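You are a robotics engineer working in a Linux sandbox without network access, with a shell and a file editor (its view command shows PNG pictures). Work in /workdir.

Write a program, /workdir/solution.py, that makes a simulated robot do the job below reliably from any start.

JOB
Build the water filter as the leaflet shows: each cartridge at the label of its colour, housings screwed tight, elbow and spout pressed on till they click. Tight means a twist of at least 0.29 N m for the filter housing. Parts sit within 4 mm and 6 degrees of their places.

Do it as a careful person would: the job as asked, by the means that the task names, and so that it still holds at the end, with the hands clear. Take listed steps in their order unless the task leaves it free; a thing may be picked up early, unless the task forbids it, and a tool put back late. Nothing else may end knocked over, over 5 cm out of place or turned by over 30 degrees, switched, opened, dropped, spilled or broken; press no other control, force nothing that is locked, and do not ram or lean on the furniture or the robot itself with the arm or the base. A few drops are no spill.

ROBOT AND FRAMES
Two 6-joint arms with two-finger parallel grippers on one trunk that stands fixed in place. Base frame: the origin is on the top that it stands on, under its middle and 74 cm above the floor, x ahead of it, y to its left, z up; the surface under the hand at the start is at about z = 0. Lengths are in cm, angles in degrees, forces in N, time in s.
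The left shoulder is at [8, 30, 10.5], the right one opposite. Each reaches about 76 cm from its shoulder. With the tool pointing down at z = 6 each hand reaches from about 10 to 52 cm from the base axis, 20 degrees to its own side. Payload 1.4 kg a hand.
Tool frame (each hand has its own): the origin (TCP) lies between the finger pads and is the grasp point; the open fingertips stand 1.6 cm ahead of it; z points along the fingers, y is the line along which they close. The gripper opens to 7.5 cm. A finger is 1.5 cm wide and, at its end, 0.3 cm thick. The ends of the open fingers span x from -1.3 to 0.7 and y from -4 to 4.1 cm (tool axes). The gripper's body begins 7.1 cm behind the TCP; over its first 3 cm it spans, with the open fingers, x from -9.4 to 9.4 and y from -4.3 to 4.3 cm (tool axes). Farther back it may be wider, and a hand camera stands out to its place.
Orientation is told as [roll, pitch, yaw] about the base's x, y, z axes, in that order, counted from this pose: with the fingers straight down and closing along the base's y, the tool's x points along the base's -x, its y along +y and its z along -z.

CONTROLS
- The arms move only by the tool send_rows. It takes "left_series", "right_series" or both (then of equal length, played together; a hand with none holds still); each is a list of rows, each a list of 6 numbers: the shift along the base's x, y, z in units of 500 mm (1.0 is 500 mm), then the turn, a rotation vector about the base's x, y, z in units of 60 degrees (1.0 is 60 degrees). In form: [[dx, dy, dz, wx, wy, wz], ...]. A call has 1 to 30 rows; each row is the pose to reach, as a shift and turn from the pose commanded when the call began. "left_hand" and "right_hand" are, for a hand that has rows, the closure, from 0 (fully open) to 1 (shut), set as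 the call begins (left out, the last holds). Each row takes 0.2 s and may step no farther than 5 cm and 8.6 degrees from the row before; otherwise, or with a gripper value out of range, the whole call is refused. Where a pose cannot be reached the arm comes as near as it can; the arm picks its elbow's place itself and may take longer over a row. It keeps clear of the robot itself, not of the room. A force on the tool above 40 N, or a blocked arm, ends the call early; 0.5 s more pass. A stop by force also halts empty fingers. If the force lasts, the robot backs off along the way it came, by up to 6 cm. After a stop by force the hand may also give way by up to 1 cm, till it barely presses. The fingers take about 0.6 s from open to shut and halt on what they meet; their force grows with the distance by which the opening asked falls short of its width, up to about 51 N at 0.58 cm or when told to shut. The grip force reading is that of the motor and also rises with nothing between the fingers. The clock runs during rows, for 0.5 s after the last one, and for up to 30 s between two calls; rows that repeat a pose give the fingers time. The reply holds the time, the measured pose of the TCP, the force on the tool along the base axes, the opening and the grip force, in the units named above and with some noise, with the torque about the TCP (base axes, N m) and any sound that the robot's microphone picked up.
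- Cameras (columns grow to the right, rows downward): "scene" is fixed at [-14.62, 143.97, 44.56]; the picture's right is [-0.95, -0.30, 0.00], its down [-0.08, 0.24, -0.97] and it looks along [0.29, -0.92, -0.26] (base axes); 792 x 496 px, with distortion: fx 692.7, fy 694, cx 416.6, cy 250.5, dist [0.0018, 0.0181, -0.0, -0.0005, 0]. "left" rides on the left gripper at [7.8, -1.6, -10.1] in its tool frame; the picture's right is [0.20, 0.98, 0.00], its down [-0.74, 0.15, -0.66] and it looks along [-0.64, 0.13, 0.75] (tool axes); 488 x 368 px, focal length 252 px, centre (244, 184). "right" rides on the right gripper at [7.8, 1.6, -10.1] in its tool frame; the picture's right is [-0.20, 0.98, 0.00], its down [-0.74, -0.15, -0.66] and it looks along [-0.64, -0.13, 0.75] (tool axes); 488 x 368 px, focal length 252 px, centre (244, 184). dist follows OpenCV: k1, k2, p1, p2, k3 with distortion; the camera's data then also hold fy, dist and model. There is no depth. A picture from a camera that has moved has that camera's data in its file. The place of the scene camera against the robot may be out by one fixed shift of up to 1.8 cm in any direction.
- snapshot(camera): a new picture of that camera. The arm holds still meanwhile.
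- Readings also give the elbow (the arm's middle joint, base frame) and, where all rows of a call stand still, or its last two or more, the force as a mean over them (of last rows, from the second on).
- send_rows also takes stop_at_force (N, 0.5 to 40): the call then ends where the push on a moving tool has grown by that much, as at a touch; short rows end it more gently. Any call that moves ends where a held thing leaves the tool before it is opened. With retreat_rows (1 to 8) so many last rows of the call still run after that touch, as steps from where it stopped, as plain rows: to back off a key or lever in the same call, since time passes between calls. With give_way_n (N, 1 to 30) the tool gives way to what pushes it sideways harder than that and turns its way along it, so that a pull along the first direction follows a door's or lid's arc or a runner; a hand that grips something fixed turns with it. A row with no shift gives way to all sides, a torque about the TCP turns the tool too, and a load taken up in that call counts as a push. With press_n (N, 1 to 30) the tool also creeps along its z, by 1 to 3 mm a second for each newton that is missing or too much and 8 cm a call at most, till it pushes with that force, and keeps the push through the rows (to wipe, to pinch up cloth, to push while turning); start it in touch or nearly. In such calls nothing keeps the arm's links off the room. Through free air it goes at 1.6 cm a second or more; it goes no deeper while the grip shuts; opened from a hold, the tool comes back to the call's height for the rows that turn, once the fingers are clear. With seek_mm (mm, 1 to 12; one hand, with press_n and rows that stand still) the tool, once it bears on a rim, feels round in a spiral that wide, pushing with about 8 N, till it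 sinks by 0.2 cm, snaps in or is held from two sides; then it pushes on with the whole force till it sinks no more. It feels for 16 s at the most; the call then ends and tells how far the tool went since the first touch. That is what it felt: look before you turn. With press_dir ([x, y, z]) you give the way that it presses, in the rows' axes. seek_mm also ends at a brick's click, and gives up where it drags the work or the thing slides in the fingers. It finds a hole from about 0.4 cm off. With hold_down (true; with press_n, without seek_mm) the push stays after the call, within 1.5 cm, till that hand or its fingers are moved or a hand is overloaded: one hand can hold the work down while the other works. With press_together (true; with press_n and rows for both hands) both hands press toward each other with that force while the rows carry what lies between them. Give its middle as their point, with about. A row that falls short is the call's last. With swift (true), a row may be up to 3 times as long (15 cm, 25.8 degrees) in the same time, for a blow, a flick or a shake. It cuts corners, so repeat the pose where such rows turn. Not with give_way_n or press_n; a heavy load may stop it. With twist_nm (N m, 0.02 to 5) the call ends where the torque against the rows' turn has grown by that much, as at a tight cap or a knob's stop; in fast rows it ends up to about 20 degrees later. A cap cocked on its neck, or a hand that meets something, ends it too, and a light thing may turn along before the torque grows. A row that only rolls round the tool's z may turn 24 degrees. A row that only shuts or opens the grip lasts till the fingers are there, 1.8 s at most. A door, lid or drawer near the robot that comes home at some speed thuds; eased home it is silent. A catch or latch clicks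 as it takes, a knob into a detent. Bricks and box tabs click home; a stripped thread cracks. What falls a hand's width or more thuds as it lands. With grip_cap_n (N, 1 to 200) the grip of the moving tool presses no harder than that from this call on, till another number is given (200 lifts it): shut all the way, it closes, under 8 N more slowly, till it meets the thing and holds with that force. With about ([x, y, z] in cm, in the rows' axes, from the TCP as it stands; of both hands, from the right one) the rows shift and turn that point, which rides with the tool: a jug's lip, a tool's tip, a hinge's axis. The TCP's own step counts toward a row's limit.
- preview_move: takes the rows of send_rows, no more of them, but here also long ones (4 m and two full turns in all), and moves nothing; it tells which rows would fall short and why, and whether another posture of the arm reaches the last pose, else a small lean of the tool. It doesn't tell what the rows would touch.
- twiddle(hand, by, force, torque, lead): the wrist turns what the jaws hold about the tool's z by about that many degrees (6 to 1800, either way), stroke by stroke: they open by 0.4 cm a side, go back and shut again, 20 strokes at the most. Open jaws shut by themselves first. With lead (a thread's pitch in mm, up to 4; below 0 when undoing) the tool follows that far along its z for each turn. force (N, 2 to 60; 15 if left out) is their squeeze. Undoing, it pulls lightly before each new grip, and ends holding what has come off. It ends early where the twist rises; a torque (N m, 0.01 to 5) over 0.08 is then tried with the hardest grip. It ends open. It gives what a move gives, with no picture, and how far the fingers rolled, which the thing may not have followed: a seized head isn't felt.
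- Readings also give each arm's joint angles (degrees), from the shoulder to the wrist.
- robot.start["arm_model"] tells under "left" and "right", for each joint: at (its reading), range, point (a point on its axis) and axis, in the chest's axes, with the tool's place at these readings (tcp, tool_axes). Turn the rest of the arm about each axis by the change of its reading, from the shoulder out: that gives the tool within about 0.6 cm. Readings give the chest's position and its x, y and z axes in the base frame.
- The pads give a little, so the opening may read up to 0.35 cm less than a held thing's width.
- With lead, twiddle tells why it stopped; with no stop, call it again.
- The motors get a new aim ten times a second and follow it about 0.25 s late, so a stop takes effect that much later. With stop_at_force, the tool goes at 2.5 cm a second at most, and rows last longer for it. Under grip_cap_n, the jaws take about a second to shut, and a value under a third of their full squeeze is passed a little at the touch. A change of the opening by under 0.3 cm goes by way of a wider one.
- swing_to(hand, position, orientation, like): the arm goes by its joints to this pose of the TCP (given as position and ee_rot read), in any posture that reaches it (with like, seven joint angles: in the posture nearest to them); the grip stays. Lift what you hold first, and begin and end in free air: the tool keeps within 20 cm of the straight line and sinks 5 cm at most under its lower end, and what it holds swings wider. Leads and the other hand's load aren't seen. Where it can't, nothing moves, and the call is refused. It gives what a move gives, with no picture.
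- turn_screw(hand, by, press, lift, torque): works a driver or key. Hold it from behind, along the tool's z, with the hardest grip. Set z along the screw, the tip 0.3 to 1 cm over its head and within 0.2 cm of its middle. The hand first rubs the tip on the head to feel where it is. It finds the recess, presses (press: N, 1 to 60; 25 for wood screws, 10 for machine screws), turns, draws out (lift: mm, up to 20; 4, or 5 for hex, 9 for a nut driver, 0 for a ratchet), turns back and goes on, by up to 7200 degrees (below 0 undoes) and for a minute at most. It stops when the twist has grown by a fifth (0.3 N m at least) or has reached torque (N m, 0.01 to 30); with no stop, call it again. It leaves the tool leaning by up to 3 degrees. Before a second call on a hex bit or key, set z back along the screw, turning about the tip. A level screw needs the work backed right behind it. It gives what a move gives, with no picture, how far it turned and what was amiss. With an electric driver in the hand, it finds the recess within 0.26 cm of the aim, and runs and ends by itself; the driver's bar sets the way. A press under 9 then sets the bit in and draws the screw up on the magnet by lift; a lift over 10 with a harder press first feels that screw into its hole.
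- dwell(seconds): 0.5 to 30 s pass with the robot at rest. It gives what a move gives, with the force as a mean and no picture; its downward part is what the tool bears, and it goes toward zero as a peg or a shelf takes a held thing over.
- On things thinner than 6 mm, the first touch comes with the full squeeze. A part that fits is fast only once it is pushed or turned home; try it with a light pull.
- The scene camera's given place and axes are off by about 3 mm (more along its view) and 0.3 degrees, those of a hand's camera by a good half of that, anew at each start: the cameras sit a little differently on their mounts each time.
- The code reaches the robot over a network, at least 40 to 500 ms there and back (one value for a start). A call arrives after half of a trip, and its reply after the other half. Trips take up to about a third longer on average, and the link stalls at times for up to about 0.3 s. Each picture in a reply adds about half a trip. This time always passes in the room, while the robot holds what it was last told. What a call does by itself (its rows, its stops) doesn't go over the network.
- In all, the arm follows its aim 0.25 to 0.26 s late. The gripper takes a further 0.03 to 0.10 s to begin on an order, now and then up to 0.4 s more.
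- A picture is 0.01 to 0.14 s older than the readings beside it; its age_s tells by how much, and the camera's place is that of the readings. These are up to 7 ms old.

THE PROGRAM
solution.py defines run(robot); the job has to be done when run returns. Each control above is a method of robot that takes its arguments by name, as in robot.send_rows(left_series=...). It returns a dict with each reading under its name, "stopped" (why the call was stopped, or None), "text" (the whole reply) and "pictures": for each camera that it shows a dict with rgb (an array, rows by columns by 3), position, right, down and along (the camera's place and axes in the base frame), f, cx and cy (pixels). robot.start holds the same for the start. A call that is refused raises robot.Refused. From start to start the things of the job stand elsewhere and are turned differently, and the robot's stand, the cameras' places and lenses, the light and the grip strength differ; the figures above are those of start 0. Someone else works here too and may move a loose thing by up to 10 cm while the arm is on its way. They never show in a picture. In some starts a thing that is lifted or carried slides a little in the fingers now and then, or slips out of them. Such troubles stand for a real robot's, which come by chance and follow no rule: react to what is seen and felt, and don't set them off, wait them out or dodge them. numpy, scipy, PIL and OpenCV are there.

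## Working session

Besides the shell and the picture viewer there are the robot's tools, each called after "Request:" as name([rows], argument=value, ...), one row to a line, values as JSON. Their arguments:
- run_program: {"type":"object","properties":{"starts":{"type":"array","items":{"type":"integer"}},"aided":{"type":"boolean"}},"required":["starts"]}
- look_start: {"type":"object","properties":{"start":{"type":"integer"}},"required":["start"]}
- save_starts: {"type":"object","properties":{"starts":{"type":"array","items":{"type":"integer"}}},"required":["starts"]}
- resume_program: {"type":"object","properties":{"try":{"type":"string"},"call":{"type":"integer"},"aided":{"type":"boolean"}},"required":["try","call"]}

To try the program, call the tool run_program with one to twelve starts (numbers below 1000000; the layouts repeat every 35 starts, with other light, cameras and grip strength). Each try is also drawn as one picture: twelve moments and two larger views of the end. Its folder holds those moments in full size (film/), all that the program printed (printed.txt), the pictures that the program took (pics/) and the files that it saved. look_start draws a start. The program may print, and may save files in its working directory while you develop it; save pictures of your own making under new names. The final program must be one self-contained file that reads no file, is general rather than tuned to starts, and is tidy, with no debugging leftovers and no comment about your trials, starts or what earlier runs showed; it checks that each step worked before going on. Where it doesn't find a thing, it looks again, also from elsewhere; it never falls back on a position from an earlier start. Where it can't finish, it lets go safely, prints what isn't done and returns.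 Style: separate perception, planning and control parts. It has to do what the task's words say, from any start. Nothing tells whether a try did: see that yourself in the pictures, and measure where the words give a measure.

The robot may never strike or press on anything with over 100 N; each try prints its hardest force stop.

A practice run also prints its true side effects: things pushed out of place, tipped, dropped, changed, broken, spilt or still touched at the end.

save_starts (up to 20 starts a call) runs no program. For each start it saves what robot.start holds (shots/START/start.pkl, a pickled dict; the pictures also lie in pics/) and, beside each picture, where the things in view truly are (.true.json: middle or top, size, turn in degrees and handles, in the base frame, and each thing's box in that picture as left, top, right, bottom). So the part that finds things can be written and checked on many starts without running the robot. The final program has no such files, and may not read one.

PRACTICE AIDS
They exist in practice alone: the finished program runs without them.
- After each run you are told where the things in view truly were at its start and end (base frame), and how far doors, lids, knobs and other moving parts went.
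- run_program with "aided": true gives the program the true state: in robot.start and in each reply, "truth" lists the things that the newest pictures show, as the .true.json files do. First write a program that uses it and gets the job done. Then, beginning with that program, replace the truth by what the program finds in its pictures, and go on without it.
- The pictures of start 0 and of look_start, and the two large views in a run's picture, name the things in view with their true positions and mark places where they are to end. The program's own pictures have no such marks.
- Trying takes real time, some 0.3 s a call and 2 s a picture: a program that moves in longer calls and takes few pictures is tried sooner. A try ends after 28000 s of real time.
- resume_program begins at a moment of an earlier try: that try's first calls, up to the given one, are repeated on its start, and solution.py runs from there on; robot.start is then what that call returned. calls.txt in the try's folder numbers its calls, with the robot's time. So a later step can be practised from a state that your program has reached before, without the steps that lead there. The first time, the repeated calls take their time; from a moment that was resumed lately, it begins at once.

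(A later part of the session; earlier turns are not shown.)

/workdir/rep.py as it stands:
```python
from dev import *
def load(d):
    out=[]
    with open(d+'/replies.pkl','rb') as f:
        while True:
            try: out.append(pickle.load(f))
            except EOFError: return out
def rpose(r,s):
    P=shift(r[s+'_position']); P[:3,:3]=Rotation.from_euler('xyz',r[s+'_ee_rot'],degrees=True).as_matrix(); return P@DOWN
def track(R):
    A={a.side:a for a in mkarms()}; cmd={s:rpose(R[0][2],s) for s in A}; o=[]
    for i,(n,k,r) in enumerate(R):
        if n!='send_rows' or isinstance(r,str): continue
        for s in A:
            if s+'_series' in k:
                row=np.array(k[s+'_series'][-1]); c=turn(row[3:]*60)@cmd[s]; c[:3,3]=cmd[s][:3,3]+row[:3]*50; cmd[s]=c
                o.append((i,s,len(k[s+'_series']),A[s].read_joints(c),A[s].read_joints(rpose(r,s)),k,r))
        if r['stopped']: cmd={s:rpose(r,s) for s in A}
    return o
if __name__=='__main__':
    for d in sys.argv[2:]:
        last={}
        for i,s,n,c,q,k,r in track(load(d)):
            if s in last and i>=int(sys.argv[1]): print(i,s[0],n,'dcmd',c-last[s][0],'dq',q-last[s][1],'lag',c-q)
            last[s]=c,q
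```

```bash
cd /workdir && cat src/h_plan.py
```

```text
from g2_find import *
# ======================================================================================
# Planning
# ======================================================================================

PARKED = np.array([0.0, -45.0, 110.0, 80.0, 0.0, 0.0])
LIFT = 2.5  # a part is raised and lowered straight by so much
HOVER = 2.0  # and brought to so far above where it begins to slide on


@dataclass(eq=False)
class Grasp:
    pose: np.ndarray  # of the tool, in the part's frame
    width: float
    cost: float
    exact: bool = True  # fit to mount the part, not only to put it elsewhere
    drop: float = 0.0  # fingertips that reach below the part have to let it go so far above its seat
    standoff: float = 5.0  # the fingers come in along their own direction from so far away

    @property
    def opening(self):
        return min(self.width + 1.6, FULL_OPENING - 0.1)


def pinch(height, tilt, pad, azimuth=0.0, aside=(0.0, 0.0)):
    """The tool pose that puts a point between the pads (tool x, z) on the part's axis, the tool leaning by 'tilt'."""
    return shift([*aside, height]) @ turn(Z, azimuth) @ turn(Y, -tilt) @ DOWN @ shift([-pad[0], 0, -pad[1]])


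def tip_grasps(width, middle, lowest, tilts, cost=0.0):
    """Grasps of a flat part at height 'middle', in which the fingertips reach down to 'lowest'."""
    grasps = []
    for tilt in tilts:
        beyond = (middle - lowest - 0.3 * np.sin(np.radians(abs(tilt)))) / np.cos(np.radians(tilt))
        pad = (0.35 * np.sign(tilt), 1.6 - beyond)
        grasps.append(Grasp(pinch(middle, tilt, pad), width, cost + abs(tilt) / 15, drop=max(0.0, 0.1 - lowest)))
    return grasps


def barrel_grasps(kind, easy_tilt):
    """Grasps of a tall round part: near its top end and, to stand it up, from the side."""
    top, width = kind.height - 1.55, 2 * kind.radius
    grasps = [Grasp(pinch(top, tilt, (-0.3, 0.2)), width, tilt / easy_tilt) for tilt in (0, 12, 24, 35, 45)]
    return grasps + [Grasp(pinch(height, tilt, (0, 0.6)), width, 4, exact=False)
                     for height, tilt in grid((top, kind.height * 0.62), (-105, -90, -75, -60, -45, 45, 60, 75, 90))]


def elbow_grasps():
    across = [Grasp(pinch(2.35, tilt, (0, 0.6), azimuth), 1.9, abs(tilt) / 30)
              for tilt, azimuth in grid((-30, -20, -10, 0, 15, 30, 40), (0, 180))]
    return across + [Grasp(pinch(2.35, tilt, (0, 0.6), azimuth, (-0.68, 0)), 3.3, 3, exact=False)
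                     for tilt, azimuth in grid((0, 15, 30, 45, 60), (-90, 90))]


def spout_grasps():
    neck = [Grasp(pinch(10.2, tilt, (-0.2, 0.2), azimuth, (0, -0.2)), 0.8, abs(tilt) / 30)
            for tilt, azimuth in grid((-45, -30, -15, 0, 15, 30, 45), (-90, 90))]
    return neck + [Grasp(pinch(5.0, 58, (0, 0.7), azimuth), 0.8, 4, exact=False) for azimuth in range(-180, 1, 20)]


RING_TILTS = (0, 10, 20, 30, 40)
GRASPS = {SEAL: tip_grasps(5.8, 0.25, -0.4, RING_TILTS) + tip_grasps(5.8, 0.25, 0.02, RING_TILTS, 8),
          WASHER: tip_grasps(2.8, 0.22, -0.4, RING_TILTS) + tip_grasps(2.8, 0.22, 0.02, RING_TILTS, 8),
          CAP: tip_grasps(4.6, 0.9, 0.25, range(0, 46, 9)), HOUSING: barrel_grasps(HOUSING, 25),
          ELBOW: elbow_grasps(), SPOUT: spout_grasps(), **{kind: barrel_grasps(kind, 15) for kind in CARTRIDGES}}


@dataclass
class Holds:
    """For each arm and grasp: the cost of holding a thing at some place, and the best of its like poses there."""
    costs: np.ndarray
    poses: np.ndarray


@dataclass
class Move:
    """An arm, its grasp, and a thing's pose where it is taken and where it is left: in a step's seat, or loose."""
    thing: Thing
    arm: Arm
    grasp: Grasp
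    source: np.ndarray
    target: np.ndarray
    cost: float
    step: Step = None


def joint_distance(a, b):
    return norm((a - b) * [1, 1, 0.8, 0.5, 0.5, 0.4])


def cheapest(moves):
    return min((move for move in moves if move and np.isfinite(move.cost)), key=lambda move: move.cost, default=None)


def alike(kind, pose):
    """The poses in which a part would look and serve the same."""
    if not kind.round:
        return pose[None]
    poses = pose @ turn(Z, np.arange(0, 360, 15) + heading(pose[2]))
    if kind in CARTRIDGES and lying(pose):
        poses = np.vstack([poses, poses @ about(Z * kind.height / 2, turn(X, 180))])
    return poses


def ways(tools, standoff, rise):
    """For each tool pose: itself, and the poses on its way in and on its way up."""
    return np.stack([tools, tools @ shift(-Z * standoff / 2), tools @ shift(-Z * standoff),
                     shift(Z * rise / 2) @ tools, shift(Z * rise) @ tools], -3)


def trial_offsets(sight_line):
    """Sideways offsets at which to try a part, the likeliest first: a picture tells least along its line of sight."""
    lattice = grid(range(-5, 6), range(-3, 4)) @ (0.16 * np.array([[1, 0], [0.5, 0.87]]))
    return lattice[np.argsort(norm(lattice * [1, 1.6]))] @ turn(Z, heading(sight_line))[:2, :2].T


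class Planner:
    def __init__(self, world):
        self.world = world
        self.rng = np.random.default_rng(0)

    # ---- What is clear and in reach ----

    def obstacles(self, arm, ignore=(), alone=False):
        """All that an arm must keep off; 'alone' counts on the other arm to be parked."""
        solids = self.world.furniture()
        for thing in self.world.things:
            if thing not in ignore and thing.host is not arm:
                solids += thing.solids()
        for other in self.world.arms:
            if other is not arm:
                joints = PARKED if alone else other.joints
                solids += other.solids(joints) + [block([-9.4, -6, -9], [1, 6, 1.6]).moved(other.tool(joints))]
        return solids

    def hand_balls(self, arm, opening):
        """The gripper and what it holds."""
        load = self.world.load(arm)
        clouds = [solid.moved(load.seat).cloud()[::3] for solid in load.kind.solids] if load else []
        return np.vstack([gripper_balls(opening)] + [np.insert(cloud, 3, 0.2, 1) for cloud in clouds])

    @staticmethod
    def gaps(arm, joints, hand, solids, far=3.0):
        """For each posture and each ball of the arm: its distance from the nearest solid, up to 'far'."""
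        centres, radii = arm.balls(joints, hand)
        points, sizes = centres.reshape(-1, 3), np.tile(radii, len(joints))
        low, high = (points.T - sizes - far).copy(), (points.T + sizes + far).copy()
        lowest, highest = low.min(1), high.max(1)
        gaps = np.full(len(points), far)
        for solid in solids:
            least, most = solid.bounds()
            if np.all((lowest < most) & (highest > least)):
                near = np.flatnonzero(((low < most[:, None]) & (high > least[:, None])).all(0))
                gaps[near] = np.minimum(gaps[near], solid.distance(points[near]) - sizes[near])
        return gaps.reshape(len(joints), len(radii)), radii

    def room(self, arm, joints, hand, solids):
        """How far each posture keeps from all solids; minus infinity if it is out of reach."""
        return np.where(arm.slack(joints) > -3, self.gaps(arm, joints, hand, solids)[0].min(1), -np.inf)

    def posture_costs(self, arm, tools, hand, solids):
        """The cost of each series of tool poses (series x poses); infinite if one is out of reach or not clear."""
        costs = np.full(len(tools), np.inf)
        able = np.flatnonzero(arm.slack(arm.reach(tools[:, 0])) > 0)
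        if len(able):
            joints = arm.reach(tools[able])
            fine = (arm.slack(joints).min(1) > 0) & (self.gaps(arm, joints[:, 0], hand, solids, 0.1)[0].min(1) > 0)
            able, joints = able[fine], joints[fine]
        if len(able):
            gaps, radii = self.gaps(arm, joints.reshape(-1, 6), hand, solids)
            gaps = gaps.reshape(len(able), -1, len(radii)).min(1)
            tight = np.clip(1 - gaps / (0.3 + 0.5 * radii), 0, 1)[:, radii > 0.5].max(1)
            elbow, lean, roll = joints[:, 0, [2, 4, 5]].T
            stretch = np.maximum(0, 60 - elbow) / 20 + (roll / 110) ** 2 + (lean / 60) ** 2
            strain = np.maximum(0, 1 - arm.slack(joints).min(1) / 3)
            costs[able] = np.where(gaps.min(1) > 0, 3 * tight + stretch + strain, np.inf)
        return costs

    def holds(self, thing, pose, ignore=(), rise=LIFT, leaving=True):
        grasps, poses = GRASPS[thing.kind], alike(thing.kind, pose)
        tools = np.array([ways(shift(Z * grasp.drop * leaving) @ poses @ grasp.pose, grasp.standoff, rise)
                          for grasp in grasps])
        squeezed = 1 if leaving or self.world.over_manifold(thing.middle) else thing.kind.squeezed
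        slant = np.abs(tools[:, :, 0, 2, 1])
        costs = np.full((len(self.world.arms), *slant.shape), np.inf)
        for arm, own in zip(self.world.arms, costs):
            solids = self.obstacles(arm, (thing, *ignore), alone=True)
            for width, opening in {(grasp.width, grasp.opening) for grasp in grasps}:
                chosen = np.array([[grasp.width == width] for grasp in grasps]) & (slant < 0.55)
                if chosen.any():
                    hand = np.vstack([gripper_balls(opening), gripper_balls(width * squeezed)])
                    own[chosen] = self.posture_costs(arm, tools[chosen], hand, solids) + 4 * slant[chosen]
        return Holds(costs.min(2), poses[costs.argmin(2)])

    # ---- Which thing goes where next, and by which grasp ----

    def link(self, thing, source, target, step=None):
        """The best move between two holds."""
        grasps = GRASPS[thing.kind]
        costs = source.costs + target.costs + [grasp.cost if grasp.exact or not step else np.inf for grasp in grasps]
        a, g = np.unravel_index(costs.argmin(), costs.shape)
        return Move(thing, self.world.arms[a], grasps[g], source.poses[a, g], target.poses[a, g], costs[a, g], step)

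    def at_source(self, thing, ignore=()):
        return self.holds(thing, thing.pose, ignore, leaving=False)

    def at_seat(self, thing, step, ignore=()):
        return self.holds(thing, self.world.manifold.pose @ step.seat, ignore, step.entry + HOVER)

    def next_move(self, steps):
        """A move that brings one of these steps nearer: straight to the seat, by a detour, or by making room."""
        pairs = [(thing, step) for step in steps for thing in self.world.loose(step.kind)]
        stray = next((thing for thing, _ in pairs if self.world.over_manifold(thing.middle)), None)
        if stray:
            pairs = [pair for pair in pairs if pair[0] is stray]
            steps = sorted(steps, key=lambda step: norm(place_of(self.world.manifold.pose @ step.seat) - stray.middle))
        sources = {thing: self.at_source(thing) for thing in dict(pairs)}
        for step in steps:
            things = [thing for thing in sources if thing.kind is step.kind]
            seat = things and self.at_seat(things[0], step)
            move = cheapest(self.link(thing, sources[thing], seat, step) for thing in things)
            if move:
                return move
        for plan, (thing, step) in itertools.product((self.detour, self.clearing), pairs):
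            move = plan(thing, step)
            if move:
                return move
        return None

    def free_spots(self, thing, radius, count, keep_off=()):
        """Places on even ground, clear of other things and in easy reach, where a thing can be put down."""
        world = self.world
        points = np.vstack([thing.middle * [1, 1, 0], grid(np.arange(14, 52, 2), np.arange(-64, 65, 2), [0])])
        ground = world.floor(points[:, None] + lathe([(radius + 1, 0), (radius / 2, 0)]))
        points[:, 2] = ground[:, 0]
        solids = [solid for other in world.things if other is not thing for solid in other.solids()]
        room = np.min([solid.distance(points + 2 * Z) for solid in (*solids, *world.fixtures(), *keep_off)], 0) - radius
        ranges = np.sort([norm((points - arm.base)[:, :2]) for arm in world.arms], 0)
        costs = np.maximum(9 - room, 0) + np.abs(ranges[0] - 30) / 4 + ranges[1] / 15 + norm(points - thing.middle) / 20
        costs[(room < 2.5) | (np.ptp(ground, axis=1) > 0)] = np.inf
        spots = []
        while len(spots) < count and np.isfinite(costs.min()):
            spots.append(points[costs.argmin()])
            costs[norm(points - spots[-1]) < 9] = np.inf
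        return spots

    def stops(self, thing, keep_off=()):
        """Batches of poses in which a thing could be put down on its way, the simplest first."""
        kind = thing.kind
        for spot in self.free_spots(thing, kind.radius, 8, keep_off):
            yield shift(spot) @ turn(Z, [0] if kind.round else np.arange(0, 360, 30))
        if lying(thing.pose):
            laid = shift(-thing.middle * [1, 1, 0] - Z * self.world.floor(thing.middle)) @ thing.pose
            for spot in self.free_spots(thing, kind.height / 2, 4, keep_off):
                yield shift(spot) @ turn(Z, np.arange(0, 180 if kind in CARTRIDGES else 360, 30)) @ laid

    def detour(self, thing, step, ignore=()):
        """The first move of the best way to a seat on which the thing may be put down and taken anew."""
        nodes = [self.at_source(thing, ignore), self.at_seat(thing, step, ignore)]
        if any(np.isinf(node.costs).all() for node in nodes):
            return None
        for count, poses in enumerate(self.stops(thing)):
            nodes += [self.holds(thing, pose) for pose in poses]
            links = [[self.link(thing, a, b, step if b is nodes[1] else None) for b in nodes] for a in nodes]
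            costs = np.array([[link.cost + 3 for link in row] for row in links])
            following = dijkstra(costs.T, indices=1, return_predecessors=True)[1][0]
            if following > 0 and count > 1:
                return links[0][following]
        return None

    def clearing(self, thing, step):
        """A move that takes another loose thing out of the way of this one."""
        others = sorted((other for other in self.world.loose() if other is not thing),
                        key=lambda other: norm(other.middle - thing.middle) - other.kind.height)
        for ignore in [[other] for other in others[:3]] + [others]:
            wish = self.detour(thing, step, ignore)
            if not wish:
                continue
            tools = ways(np.array([wish.source, wish.target]) @ wish.grasp.pose, wish.grasp.standoff, LIFT)
            joints, hand = wish.arm.reach(tools.reshape(-1, 4, 4)), gripper_balls(wish.grasp.opening)
            needed = [post(4, 0, 20).moved(shift(point * [1, 1, 0]))
                      for point in carry(tools[:, 0], [[0, 0, 0], [8, 0, -14], [-5, 0, -18]]).reshape(-1, 3)]
            for other in ignore:
                if self.room(wish.arm, joints, hand, other.solids()).min() < 0:
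                    source = self.at_source(other)
                    move = cheapest(self.link(other, source, self.holds(other, pose))
                                    for poses in self.stops(other, needed) for pose in poses)
                    if move:
                        return move
        return None

    def strokes(self, housing):
        """An arm, a grasp, the first and last angle of a long clockwise stroke round a housing, and one to come in at."""
        angles = np.arange(720, 0, -10.0)
        best = (np.inf,)
        for arm, grasp in itertools.product(self.world.arms, GRASPS[HOUSING]):
            if not grasp.exact:
                continue
            solids = self.obstacles(arm, [housing], alone=True)
            tools = housing.pose @ turn(Z, angles[:36]) @ grasp.pose
            heights = shift([0 * Z, 0.5 * Z, -Z]) @ tools[:, None]
            costs = self.posture_costs(arm, heights, gripper_balls(grasp.width + 1.2), solids)
            doors = self.posture_costs(arm, tools[:, None] @ shift([-2 * Z, -4 * Z]), gripper_balls(7), solids)
            for length in range(3, 18):
                spans = np.lib.stride_tricks.sliding_window_view(np.tile([costs, doors], 2), length + 1, 1)
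                means = spans[0].mean(1) + spans[1].min(1)
                first = means.argmin()
                cost = means[first] + grasp.cost + 50 / length
                if cost < best[0]:
                    best = (cost, arm, grasp, *angles[[first, first + length, first + spans[1, first].argmin()]])
        if np.isinf(best[0]):
            raise Setback("no hand can turn the housing")
        return best[1:]

    # ---- Ways through free air ----

    def lead_in(self, arm, tool, grasp):
        """The posture farthest back along the fingers from which the hand can come straight in."""
        joints = arm.reach(tool @ shift(-Z * np.linspace(grasp.standoff, 12, 8)[:, None]))
        joints = arm.within(joints[:max(1, leading(arm.slack(joints) > -3))])
        rooms = self.room(arm, joints, gripper_balls(grasp.opening), self.obstacles(arm))
        return joints[max(0, leading(rooms >= min(rooms[0] - 0.1, 1.5)) - 1)]

    def route(self, arm, goal, opening):
        """Postures that lead the arm to a goal: up, across and down. A load is carried no higher than it has to be."""
        solids, hand = self.obstacles(arm), self.hand_balls(arm, opening)

        def room(joints):
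            return self.room(arm, joints, hand, solids)

        def raised(joints, height):
            tool = arm.tool(joints)
            rise = min(height - carry(tool, hand[:, :3])[:, 2].min(), norm(place_of(arm.pose - arm.tool(goal))[:2]))
            if rise < 1:
                return joints[None]
            way = arm.reach(shift(np.linspace(0, rise, 9)[:, None] * Z) @ tool)
            way[1:, 3] = arm.within(way[1:], -1)[:, 3]
            rooms = room(way)
            return way[:max(1, leading(rooms >= min(rooms[0] - 0.1, 1.5)))]

        tries = [(9.5, 2.5, 0), (13, 2.5, 0)] if self.world.load(arm) else []
        for height, margin, count in tries + [(17, 2.5, 60), (17, 1.5, 120), (17, 0.6, 250)]:
            up, down = raised(arm.joints, height), raised(goal, height)[::-1]
            across = self.connect(arm, up[-1], down[0], room, margin, count)
            if across is not None:
                return np.vstack([up, across, down])
        raise Setback("no clear way for the arm")

    def connect(self, arm, start, goal, room, margin, count):
        """The shortest chain of random postures from start to goal that keeps a margin, or None."""
        ends = np.array([start, goal])
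        end_rooms, end_places = room(ends), place_of(arm.tool(ends))

        def free(joints):
            away = norm(place_of(arm.tool(joints))[:, None] - end_places)
            return room(joints) >= np.minimum(margin, (end_rooms - 0.3 + 0.06 * margin * away).min(1))

        if free(polyline(ends, 3.0)).all():
            return ends
        if not count:
            return None
        nodes = start + self.rng.uniform(-0.2, 1.2, (count, 1)).clip(0, 1) * (goal - start)
        nodes += self.rng.uniform(0.15, 1, (count, 1)) * self.rng.normal([0, -25, 5, 0, 0, 0], 20, (count, 6))
        nodes = arm.within(nodes.clip(Arm.LOW, Arm.HIGH))
        nodes = np.vstack([ends, nodes[free(nodes)]])
        lengths = joint_distance(nodes[:, None], nodes) + 3
        checked = set()
        while len(checked) < 2 * count:
            previous = dijkstra(lengths, indices=1, return_predecessors=True)[1]
            if previous[0] < 0:
                break
            chain = [0]
            while chain[-1] != 1:
                chain.append(previous[chain[-1]])
            for edge in set(itertools.pairwise(chain)) - checked:
                checked.add(edge)
                if not free(polyline(nodes[list(edge)], 3.0)).all():
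                    lengths[edge] = lengths[edge[::-1]] = np.inf
                    break
            else:
                return nodes[chain]
        return None

    # ---- Where to look from ----

    @staticmethod
    def visibility(view, joints, points, hidden=None):
        """How well the camera of a hand's view would show each point from each posture, from 0 to 1."""
        cameras = view.arm.tool(joints) @ view.arm.mount
        as_now = carry(view.pose @ inverse(cameras), points)
        return view.shows(view.project(as_now), hidden) * np.clip((62 - norm(as_now - view.eye)) / 30, 0, 1)

    def vantage(self, view, tool):
        """The posture nearest to a tool pose from which the manifold shows past the fingers and their load."""
        arm, manifold = view.arm, self.world.manifold
        changes = grid(range(-15, 16, 3), range(-15, 16, 3), (-8, -4, 0, 3, 6), (0, 15, 30))
        joints = arm.reach(shift(changes[:, :3]) @ tool @ turn(Y, changes[:, 3]))
        able = (arm.slack(joints) > 0) | ~changes.any(1)
        changes, joints = changes[able], joints[able]
        points = carry(manifold.pose, grid(np.linspace(-16, 16, 17), (-5, -2, 2, 5), [0]))
        share = self.visibility(view, joints, points, self.world.hidden_by_load(view)).mean(1)
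        hand, solids = self.hand_balls(arm, arm.opening), self.obstacles(arm)
        return next(joints[i] for i in np.argsort(norm(changes * [1, 1, 1, 0.4]) + 80 * np.maximum(0, 0.35 - share))
                    if not changes[i].any() or self.room(arm, joints[[i]], hand, solids)[0] > 2)

    def lookouts(self, views, count, focus=None, earlier=()):
        """For the arm of each view, postures that add most to earlier views of the table, or of a focus on it."""
        points = carry(self.world.board.pose, grid(np.arange(-36, 34, 4), np.arange(-52, 59, 4), [2.5]))
        points = points[np.min([solid.distance(points) for solid in self.world.fixtures()], 0) > 1]
        if focus is None:
            wanted = 1 / (1 + self.world.board.solids()[0].distance(points) / 10)
        else:
            wanted = np.exp(-(norm((points - focus)[:, :2]) / 14) ** 2)
        for view in earlier:
            wanted *= 1 - 0.6 * self.visibility(view, view.joints, points)
        postures = np.array([[yaw, shoulder, elbow, 84, lean, roll]
                             for yaw, lean, roll in grid(range(-84, 85, 14), (-20, 0, 20), range(-110, 111, 55))
                             for shoulder, elbow in ((-42, 120), (-25, 100), (-5, 85), (15, 62), (27, 50))])
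        postures[:, 0] += self.rng.uniform(-5, 5)
        choices, chosen = {}, {view.arm: [] for view in views}
        for view in views:
            solids = self.obstacles(view.arm, alone=True)
            clear = view.arm.within(postures)
            clear = clear[self.room(view.arm, clear, gripper_balls(0), solids) > 2.5]
            choices[view.arm] = clear, self.visibility(view, clear, points) * self.rng.uniform(0.9, 1, (len(clear), 1))
        for _, (arm, (clear, quality)) in itertools.product(range(count), choices.items()):
            novelty = np.min([joint_distance(clear, other) / 50 for other in chosen[arm]] + [np.ones(len(clear))], 0)
            best = np.argmax(quality @ wanted * novelty)
            chosen[arm].append(clear[best])
            wanted *= 1 - 0.6 * quality[best]
        return {arm: min(itertools.permutations(stops),
                         key=lambda order: joint_distance(np.array(order), [arm.joints, *order[:-1]]).sum())
                for arm, stops in chosen.items()}
```

```bash
cd /workdir && cat sub.py hook.py tfall.py st.py; ls runs | tail -15; df -h /workdir | tail -1
```

```text
def sub(f,*pairs):
    s=open(f).read()
    for a,b in zip(pairs[::2],pairs[1::2]):
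        assert a in s,(f,a); s=s.replace(a,b)
    open(f,'w').write(s)
def cut(f,a,b,new):
    s=open(f).read(); i=s.index(a); j=s.index(b,i+1) if b else len(s)
    open(f,'w').write(s[:i]+new+s[j:])
import pickle, time, traceback, os, resource
T0 = time.time(); WALL = 75; MOST_SETBACKS = 9
np.set_printoptions(precision=2, suppress=True, linewidth=200)
LOG = open('log.txt', 'w')
def log(*a):
    print(*a, file=LOG, flush=True)

class Tap:
    def __init__(self, robot, n=0):
        self._r = robot; self.start = robot.start; self.Refused = robot.Refused; self.n = n
        self.truth = robot.start.get('truth', []); self.alltruth = list(self.truth)
        self.f = open('replies.pkl', 'wb'); pickle.dump(('start', {}, robot.start), self.f)
    def __getattr__(self, name):
        def call(**k):
            self.n += 1
            if time.time() - T0 > 60 * WALL: log('WALL LIMIT'); raise KeyboardInterrupt
            try: r = getattr(self._r, name)(**k)
            except self.Refused as e:
                log(f'#{self.n} REFUSED', name, e); pickle.dump((name, k, str(e)), self.f); raise
            rr = dict(r)
            if r.get('pictures'):
                rr['pictures'] = {c: {**p, 'rgb': cv2.imencode('.png', p['rgb'], [cv2.IMWRITE_PNG_COMPRESSION, 1])[1]} for c, p in r['pictures'].items()}
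                self.truth = r.get('truth', []); self.alltruth += self.truth
            pickle.dump((name, k, rr), self.f); self.f.flush()
            if name != 'snapshot':
                s = k.get('hand') or ('left' if 'left_series' in k else 'right')
                extra = [l for l in r['text'].split('\n') if not l.startswith(('time', 'left_', 'right_', 'chest', 'left joints', 'right joints'))]
                log(f"#{self.n} t{r['time']:.0f} {name[:4]} {s[0]} n{len(k.get(s+'_series',[]))}", {a: b for a, b in k.items() if 'series' not in a} or '',
                    r[s+'_position'], 'F', r[s+'_ft_force'], 'T', r[s+'_ft_torque'], 'w', r[s+'_width'], r[s+'_gripper_force'], ' | '.join(extra))
            else: log(f'#{self.n} snap', k['camera'])
            return r
        return call

def true_of(truth, kind, near):
    T = [t for t in truth if KINDS.get(t['name']) is kind]
    return min(T, key=lambda t: norm(np.array(t['centre']) - near)) if T else None

OVER = []
def overlay(view, fit, tag, crop=90):
    im = cv2.resize(view.rgb.clip(0, 255).astype(np.uint8), None, fx=2, fy=2, interpolation=cv2.INTER_CUBIC) if not hasattr(view, 'im') else view.im
    if fit.traces:
        v, t = fit.traces[0]; ok = (np.abs(t.gaps(v, fit.pose)) < 1) & (t.strengths > .3)
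        for u, o in zip(view.project(carry(fit.pose, t.points)), ok):
            cv2.circle(im, (int(round(u[0] * 2 + .5)), int(round(u[1] * 2 + .5))), 1, (0, 255, 0) if o else (255, 0, 255), -1)
    view.im = im
    os.makedirs('ov', exist_ok=True)
    cv2.imwrite(f'ov/{TAP.n:04d}.jpg', im[::-1, ::-1, ::-1])

_refit = refit
def refit(world, view, thing, pose, *a, **k):
    fit = _refit(world, view, thing, pose, *a, **k)
    mid = place_of(fit.pose @ shift([-.59 * (thing.kind is ELBOW), -2.05 * (thing.kind is SPOUT), .2 if thing.kind is MANIFOLD else thing.kind.height / 2]))
    t = true_of(TAP.truth, thing.kind, mid)
    log(f'   fit {thing.kind.name} sup {fit.support:.2f} n {fit.count:.0f} moved', place_of(fit.pose - pose), f'turn {norm(turn_of(fit.pose @ inverse(pose))):.1f} tilt {angle_between(axis_of(fit.pose), Z):.1f} at', mid,
        *(['err', mid - t['centre'], 'ttilt', t['tilt'], 'tyaw', t['yaw'], t.get('foot_top_z')] if t else []))
    overlay(view, fit, thing.kind.name)
    return fit

_sits = sits_in
def sits_in(world, pose, step):
    r = _sits(world, pose, step)
    log('   SITS', step.kind.name, r, step_of(inverse(world.manifold.pose @ step.seat) @ pose))
    return r
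_print = print
def print(*a, **k):
    if 'file' not in k: _print('PRINT', *a, file=LOG, flush=True)
    else: _print(*a, **k)

KIND_LIST = [BOARD, EASEL, MANIFOLD, SEAL, WASHER, CAP, HOUSING, ELBOW, SPOUT, *CARTRIDGES]
class Pk(pickle.Pickler):
    def persistent_id(self, o):
        if isinstance(o, Kind): return ('k', o.name)
        if isinstance(o, Tap): return ('c', 'TAP')
        if isinstance(o, type) and globals().get(o.__name__) is o and o.__name__ not in ('Rotation', 'Counter'): return ('c', o.__name__)
class Un(pickle.Unpickler):
    def persistent_load(self, p):
        return globals()[p[1]] if p[0] == 'c' else next(k for k in KIND_LIST if k.name == p[1])

class Dev(Builder):
    def advance(self, steps):
        log(f'=== ADVANCE {steps[0].kind.name} {len(steps)} call {TAP.n} cpu {time.process_time():.0f}')
        for v in self.parked_views: v.rgb = np.zeros(v.rgb.shape[:2] + (0,))
        Pk(open(f'state_{TAP.n}.pkl', 'wb')).dump(self)
        log(f'   mem {resource.getrusage(0).ru_maxrss // 1024} MB wall {(time.time() - T0) / 60:.0f}')
        if STOP and STOP(self, steps): raise KeyboardInterrupt
        Builder.advance(self, steps)
    def pick(self, m):
        log(f'MOVE {m.thing.kind.name} {m.arm.side} tilt {np.degrees(np.arctan2(-m.grasp.pose[2,0],-m.grasp.pose[2,2])):.0f} cost {m.cost:.1f}', m.thing.middle, '->', place_of(m.target), m.step and m.step.place)
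        return Builder.pick(self, m)
    def slide_on(self, m, tool_at, aside):
        rel = lambda: step_of(inverse(self.world.manifold.pose @ m.step.seat) @ m.thing.pose)[:3]
        log('  rel before', rel(), aside); r = Builder.slide_on(self, m, tool_at, aside); log('  SLIDE', m.thing.kind.name, r, rel())
        return r
    def begin(self):
        if not self.world.board: Builder.begin(self)

def true_stock(W, views):
    if not W.easel: W.easel = Thing(EASEL, W.board, shift([19, 0, 0]))
    for t in TAP.alltruth[::-1]:
        k = KINDS.get(t['name'])
        if k in W.missing():
            p = true_pose(t, place_of(W.board.pose))
            if all(norm(place_of(p - o.pose)) > 1.5 for o in W.things if o.kind is k):
                W.things.append(Thing(k, W.landmark(k, p))); log('  true', t)
                if k is MANIFOLD: W.manifold = W.things[-1]
    chart(W, views, [W.manifold] + W.loose()); W.uncharted = []; W.lost_at = None
    log('missing', [k.name for k in W.missing()])

STOP = None; STATE = None
def run(robot):
    global TAP
    TAP = Tap(robot, int(STATE.split('_')[-1][:-4]) if STATE else 0)
    B = Un(open(STATE, 'rb')).load() if STATE else Dev(TAP)
    if STATE: B.driver.read(robot.start)
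    try:
        try: B.build()
        except Setback as e: print('Giving up', e)
        B.finish()
    except KeyboardInterrupt: pass
    except Exception:
        log(traceback.format_exc()); _print(traceback.format_exc()[-300:])
    log(f'END cpu {time.process_time():.0f}')
exec(open("ev.py").read().split("\nif __name__")[0])
_ex=examine; _fa=fit_all; _si=Space.__init__; sits_in=_sits
def si(self,*a):
    global SP; SP=self; _si(self,*a)
Space.__init__=si
def examine(w,v,k,p,f):
    r=_ex(w,v,k,p,f)
    if r.witnesses and r.support>.35: print('  ex',k.name[:5],int(f),place_of(r.pose),f'tilt {angle_between(axis_of(r.pose),Z):.0f} sup {r.support/k.clarity:.2f} n {r.count:.0f} w {r.witnesses} col {SP.colouring(Thing(k,r)):.2f}')
    return r
def fit_all(w,v,t,*a,**k):
    r=_fa(w,v,t,*a,**k)
    if t.host is w.manifold and r.count>15 and t.kind is w.open_steps()[0].kind: print('  seat',t.kind.name[:5],t in w.things,t.seat[0,3],f'sup {r.support:.2f} col {SP.colouring(t):.2f}')
    return r
for a in sys.argv[1:]:
    d,n0,cnt=a.split(':'); n0=int(n0)
    R=load('runs/'+d); B=state(d,n0); W=B.world; W.as_laid_out=False; V=[]
    print(a,[k.name for k in W.missing()],W.lost_at)
    for c in range(n0+1,len(R)):
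        if R[c][0]=='snapshot' and len(V)<int(cnt):
            setread(W.arms,reading(R,c)); V.append(W.view(pic(R[c][2]),W.arms[R[c][1]['camera']=='right']))
    t0=time.time(); old=list(W.things); take_stock(W,V); print(f' {time.time()-t0:.0f}s',[k.name for k in W.missing()],[(t.kind.name,t.middle,round(angle_between(axis_of(t.pose),Z))) for t in W.things if t not in old])
    W.uncharted=[]; m=B.planner.next_move(W.open_steps()); print(' move',m and (m.thing.middle,m.arm.side,round(m.cost,1),m.step and m.step.place))
import sys,os,pickle
os.chdir('/tmp'); sys.path.insert(0,'/workdir')
src=open('/workdir/solution.py').read()
exec(src); os.chdir('/workdir'); TAP=None
from rep import load
import glob
def state(d,n=None):
    fs=sorted(glob.glob(f'runs/{d}/state_*.pkl'),key=lambda f:int(f.split('_')[-1][:-4]))
    f=fs[0] if n is None else [f for f in fs if int(f.split('_')[-1][:-4])<=n][-1]
    return Un(open(f,'rb')).load()
print=_print
if __name__=='__main__':
    B=state(sys.argv[1],int(sys.argv[2]) if len(sys.argv)>2 else None); W=B.world
    print('board',place_of(W.board.pose),'easel',step_of(W.easel.seat))
    for t in W.things: print(t.kind.name,t.middle,f'yaw {heading(t.pose[:,0]):.0f} tilt {angle_between(axis_of(t.pose),Z):.0f}',end='; ')
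    print()
014_start19
014_start3
014_start9
015_start0
015_start1
015_start10
015_start13
015_start16
015_start20
015_start21
015_start23
015_start26
015_start28
015_start32
015_start7
/dev/vda        252G  5.0G   77G   7% /
```

```bash
cd /workdir && sed -n 150,305p src/c_vision.py
```

```text
        normals = unit(np.gradient(view.project(carry(pose, points)), axis=0)[:, ::-1] * [1, -1])
        return points, normals * np.sign(np.sum(normals * out, 1))[:, None]


@dataclass
class Placed:
    """A contour that is given in a frame of its own."""
    contour: object
    place: np.ndarray
    contrast: np.ndarray = None
    weight: float = 1.0
    behind: tuple = ()

    def sample(self, view, pose):
        points, normals = self.contour.sample(view, pose @ self.place)
        return carry(self.place, points), normals


@dataclass
class Rim:
    """A circle on a round body where the colour changes, as far as its surface faces the camera."""
    radius: float
    height: float
    out: tuple
    facing: tuple
    contrast: np.ndarray = None
    weight: float = 1.0
    behind: tuple = ()

    def sample(self, view, pose):
        """'out' (away from the coloured side) and 'facing' are given as (radial, axial) directions."""
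        points, radial = circle(self.radius, self.height), circle(1.0, 0.0)
        sight = unit(carry(inverse(pose), [view.eye]) - points)
        seen = np.sum(sight * unit(self.facing[0] * radial + self.facing[1] * Z), 1) > 0.15
        pixels = view.project(carry(pose, points))
        normals = unit((np.roll(pixels, -1, 0) - np.roll(pixels, 1, 0))[:, ::-1] * [1, -1])
        out = view.project(carry(pose, points + 0.1 * (self.out[0] * radial + self.out[1] * Z))) - pixels
        return points[seen], (normals * np.sign(np.sum(normals * out, 1))[:, None])[seen]


@dataclass
class Trace:
    """The visible contour points of a body in one view, and the edges found for them."""
    points: np.ndarray
    normals: np.ndarray
    contrasts: np.ndarray
    weights: np.ndarray
    edges: np.ndarray = None
    strengths: np.ndarray = None
    glare: np.ndarray = None  # where the picture is too bright to show an edge

    def gaps(self, view, pose):
        """How far, in pixels, each contour point lies outside its edge."""
        return np.sum((view.project(carry(pose, self.points)) - self.edges) * self.normals, -1)


def trace(view, contours, pose, hidden=None, whole=False):
    """The contours as far as they show; 'whole' keeps what is masked or outside the picture, too."""
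    columns = []
    for contour in contours:
        points, normals = contour.sample(view, pose)
        pixels = view.project(carry(pose, points))
        seen = view.shows(pixels, hidden) | whole
        if contour.behind and seen.any():
            seen &= pick(view.cover([carry(pose, cloud) for cloud in contour.behind], 1), pixels) == 0
        contrast = np.zeros(3) if contour.contrast is None else contour.contrast
        columns.append((points[seen], normals[seen], np.tile(contrast, (seen.sum(), 1)),
                        np.full(seen.sum(), contour.weight)))
    return Trace(*map(np.concatenate, zip(*columns)))


def edge_response(change, contrasts):
    """How much a change of colour from outside to inside looks like the expected edge."""
    signed = np.sum(change * contrasts, -1)
    return np.where(contrasts.any(-1), np.maximum(signed, 0), 0.6 * norm(change))


def find_edges(view, outline, pose, reach):
    """Look along each normal, up to 'reach' pixels, for the best edge."""
    offsets = np.arange(-reach - 2, reach + 2.1, 0.5)
    pixels = view.project(carry(pose, outline.points))
    probes = (pixels[:, None] + offsets[:, None] * outline.normals[:, None]).astype(np.float32)
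    colours = cv2.remap(view.rgb, probes, None, cv2.INTER_CUBIC, borderMode=cv2.BORDER_REPLICATE)
    response = edge_response(colours[:, :-4] - colours[:, 4:], outline.contrasts[:, None])
    before, middle, after, offsets = response[:, :-2], response[:, 1:-1], response[:, 2:], offsets[3:-3]
    merit = middle / (middle + 25) * np.exp(-0.5 * (offsets / reach) ** 2) * ((middle >= before) & (middle > after))
    best = np.arange(len(pixels)), merit.argmax(1)
    bend = np.maximum(2 * middle[best] - before[best] - after[best], 1e-6)
    found = offsets[best[1]] + np.clip(0.25 * (after[best] - before[best]) / bend, -0.25, 0.25)
    outline.edges = pixels + found[:, None] * outline.normals
    outline.strengths = np.clip((middle[best] - 3) / 9, 0, 1) * (merit[best] > 0)
    outline.glare = pick(view.rgb, pixels).min(1) > 238


def rank_poses(view, contours, pose, candidates, hidden=None, blur=2.0, whole=False):
    """How well the contours, as seen at 'pose', match the picture's edges at each candidate pose."""
    outline = trace(view, contours, pose, hidden, whole)
    keep = slice(None, None, len(outline.points) // 160 + 1)
    normals, weights = outline.normals[keep], outline.weights[keep]
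    smooth = view.smooth if blur == 2 else cv2.GaussianBlur(view.rgb, (0, 0), blur)
    pixels = view.project(carry(candidates, outline.points[keep]))
    change = pick(smooth, pixels - blur * normals) - pick(smooth, pixels + blur * normals)
    response = edge_response(change, outline.contrasts[keep]) * view.shows(pixels, hidden)
    return response / (response + 25) @ weights / max(weights.sum(), 1.0)


@dataclass
class Fit:
    pose: np.ndarray
    support: float  # the share of the visible contour that lies on an edge
    count: float  # the number of such contour points
    information: np.ndarray  # what the pictures tell of a step of the body, in its own frame
    traces: list

    @property
    def witnesses(self):
        """The number of views that bear the fit out, each by itself."""
        hits = [outline.strengths * (np.abs(outline.gaps(view, self.pose)) < 1.5) for view, outline in self.traces]
        return sum(hit.sum() > 10 and hit.mean() > 0.35 for hit in hits)


EDGE_NOISE = 0.8  # pixels
EDGE_SWELL = 0.4  # blur and shade move all of a body's edges out or in by about so many pixels


def tether(pose, spread):
    """The stiffness that keeps a body within 'spread' of a pose: three shifts and three turns of its parent frame."""
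    axes = np.kron(np.eye(2), pose[:3, :3])
    return axes.T @ np.diag(np.asarray(spread, float) ** -2) @ axes


def fit_body(views, contours, pose, stiffness, hidden=None, start=None, reaches=(6, 4, 3, 2, 2)):
    """Move a body, which is tethered to 'pose', till its contours lie on the edges of the views."""
    hidden = hidden or [None] * len(views)
    probes = nudge(np.vstack([np.zeros(6), 0.01 * np.eye(6)]))
    current = pose if start is None else start
    for reach in reaches:
        traces = [(view, trace(view, contours, current, mask)) for view, mask in zip(views, hidden)]
        traces = [(view, outline) for view, outline in traces if len(outline.points)]
        if not traces:
            return Fit(pose, 0.0, 0.0, np.zeros((6, 6)), [])
        for view, outline in traces:
            find_edges(view, outline, current, reach)
        weights = np.concatenate([outline.weights for _, outline in traces])
        strengths = np.concatenate([outline.strengths for _, outline in traces])
        for scale in (0.6 * reach, 0.35 * reach, 0.25 * reach):
            gaps = np.hstack([outline.gaps(view, current @ probes) for view, outline in traces])
            slopes = (gaps[1:] - gaps[0]) / 0.01
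            trust = weights * strengths / (1 + (gaps[0] / max(scale, 0.7)) ** 2) / EDGE_NOISE ** 2
            weighted = (slopes - (slopes @ trust / (trust.sum() + EDGE_SWELL ** -2))[:, None]) * trust
            information = weighted @ slopes.T
            pull = weighted @ gaps[0] + stiffness @ step_of(inverse(pose) @ current)
            current = current @ nudge(-np.linalg.solve(information + stiffness, pull))
    count = np.sum(weights * strengths * np.exp(-0.5 * gaps[0] ** 2))
    excused = 0.8 * np.concatenate([outline.glare for _, outline in traces]) * (1 - strengths)
    return Fit(current, count / (weights @ (1 - excused)), count, information, traces)
```

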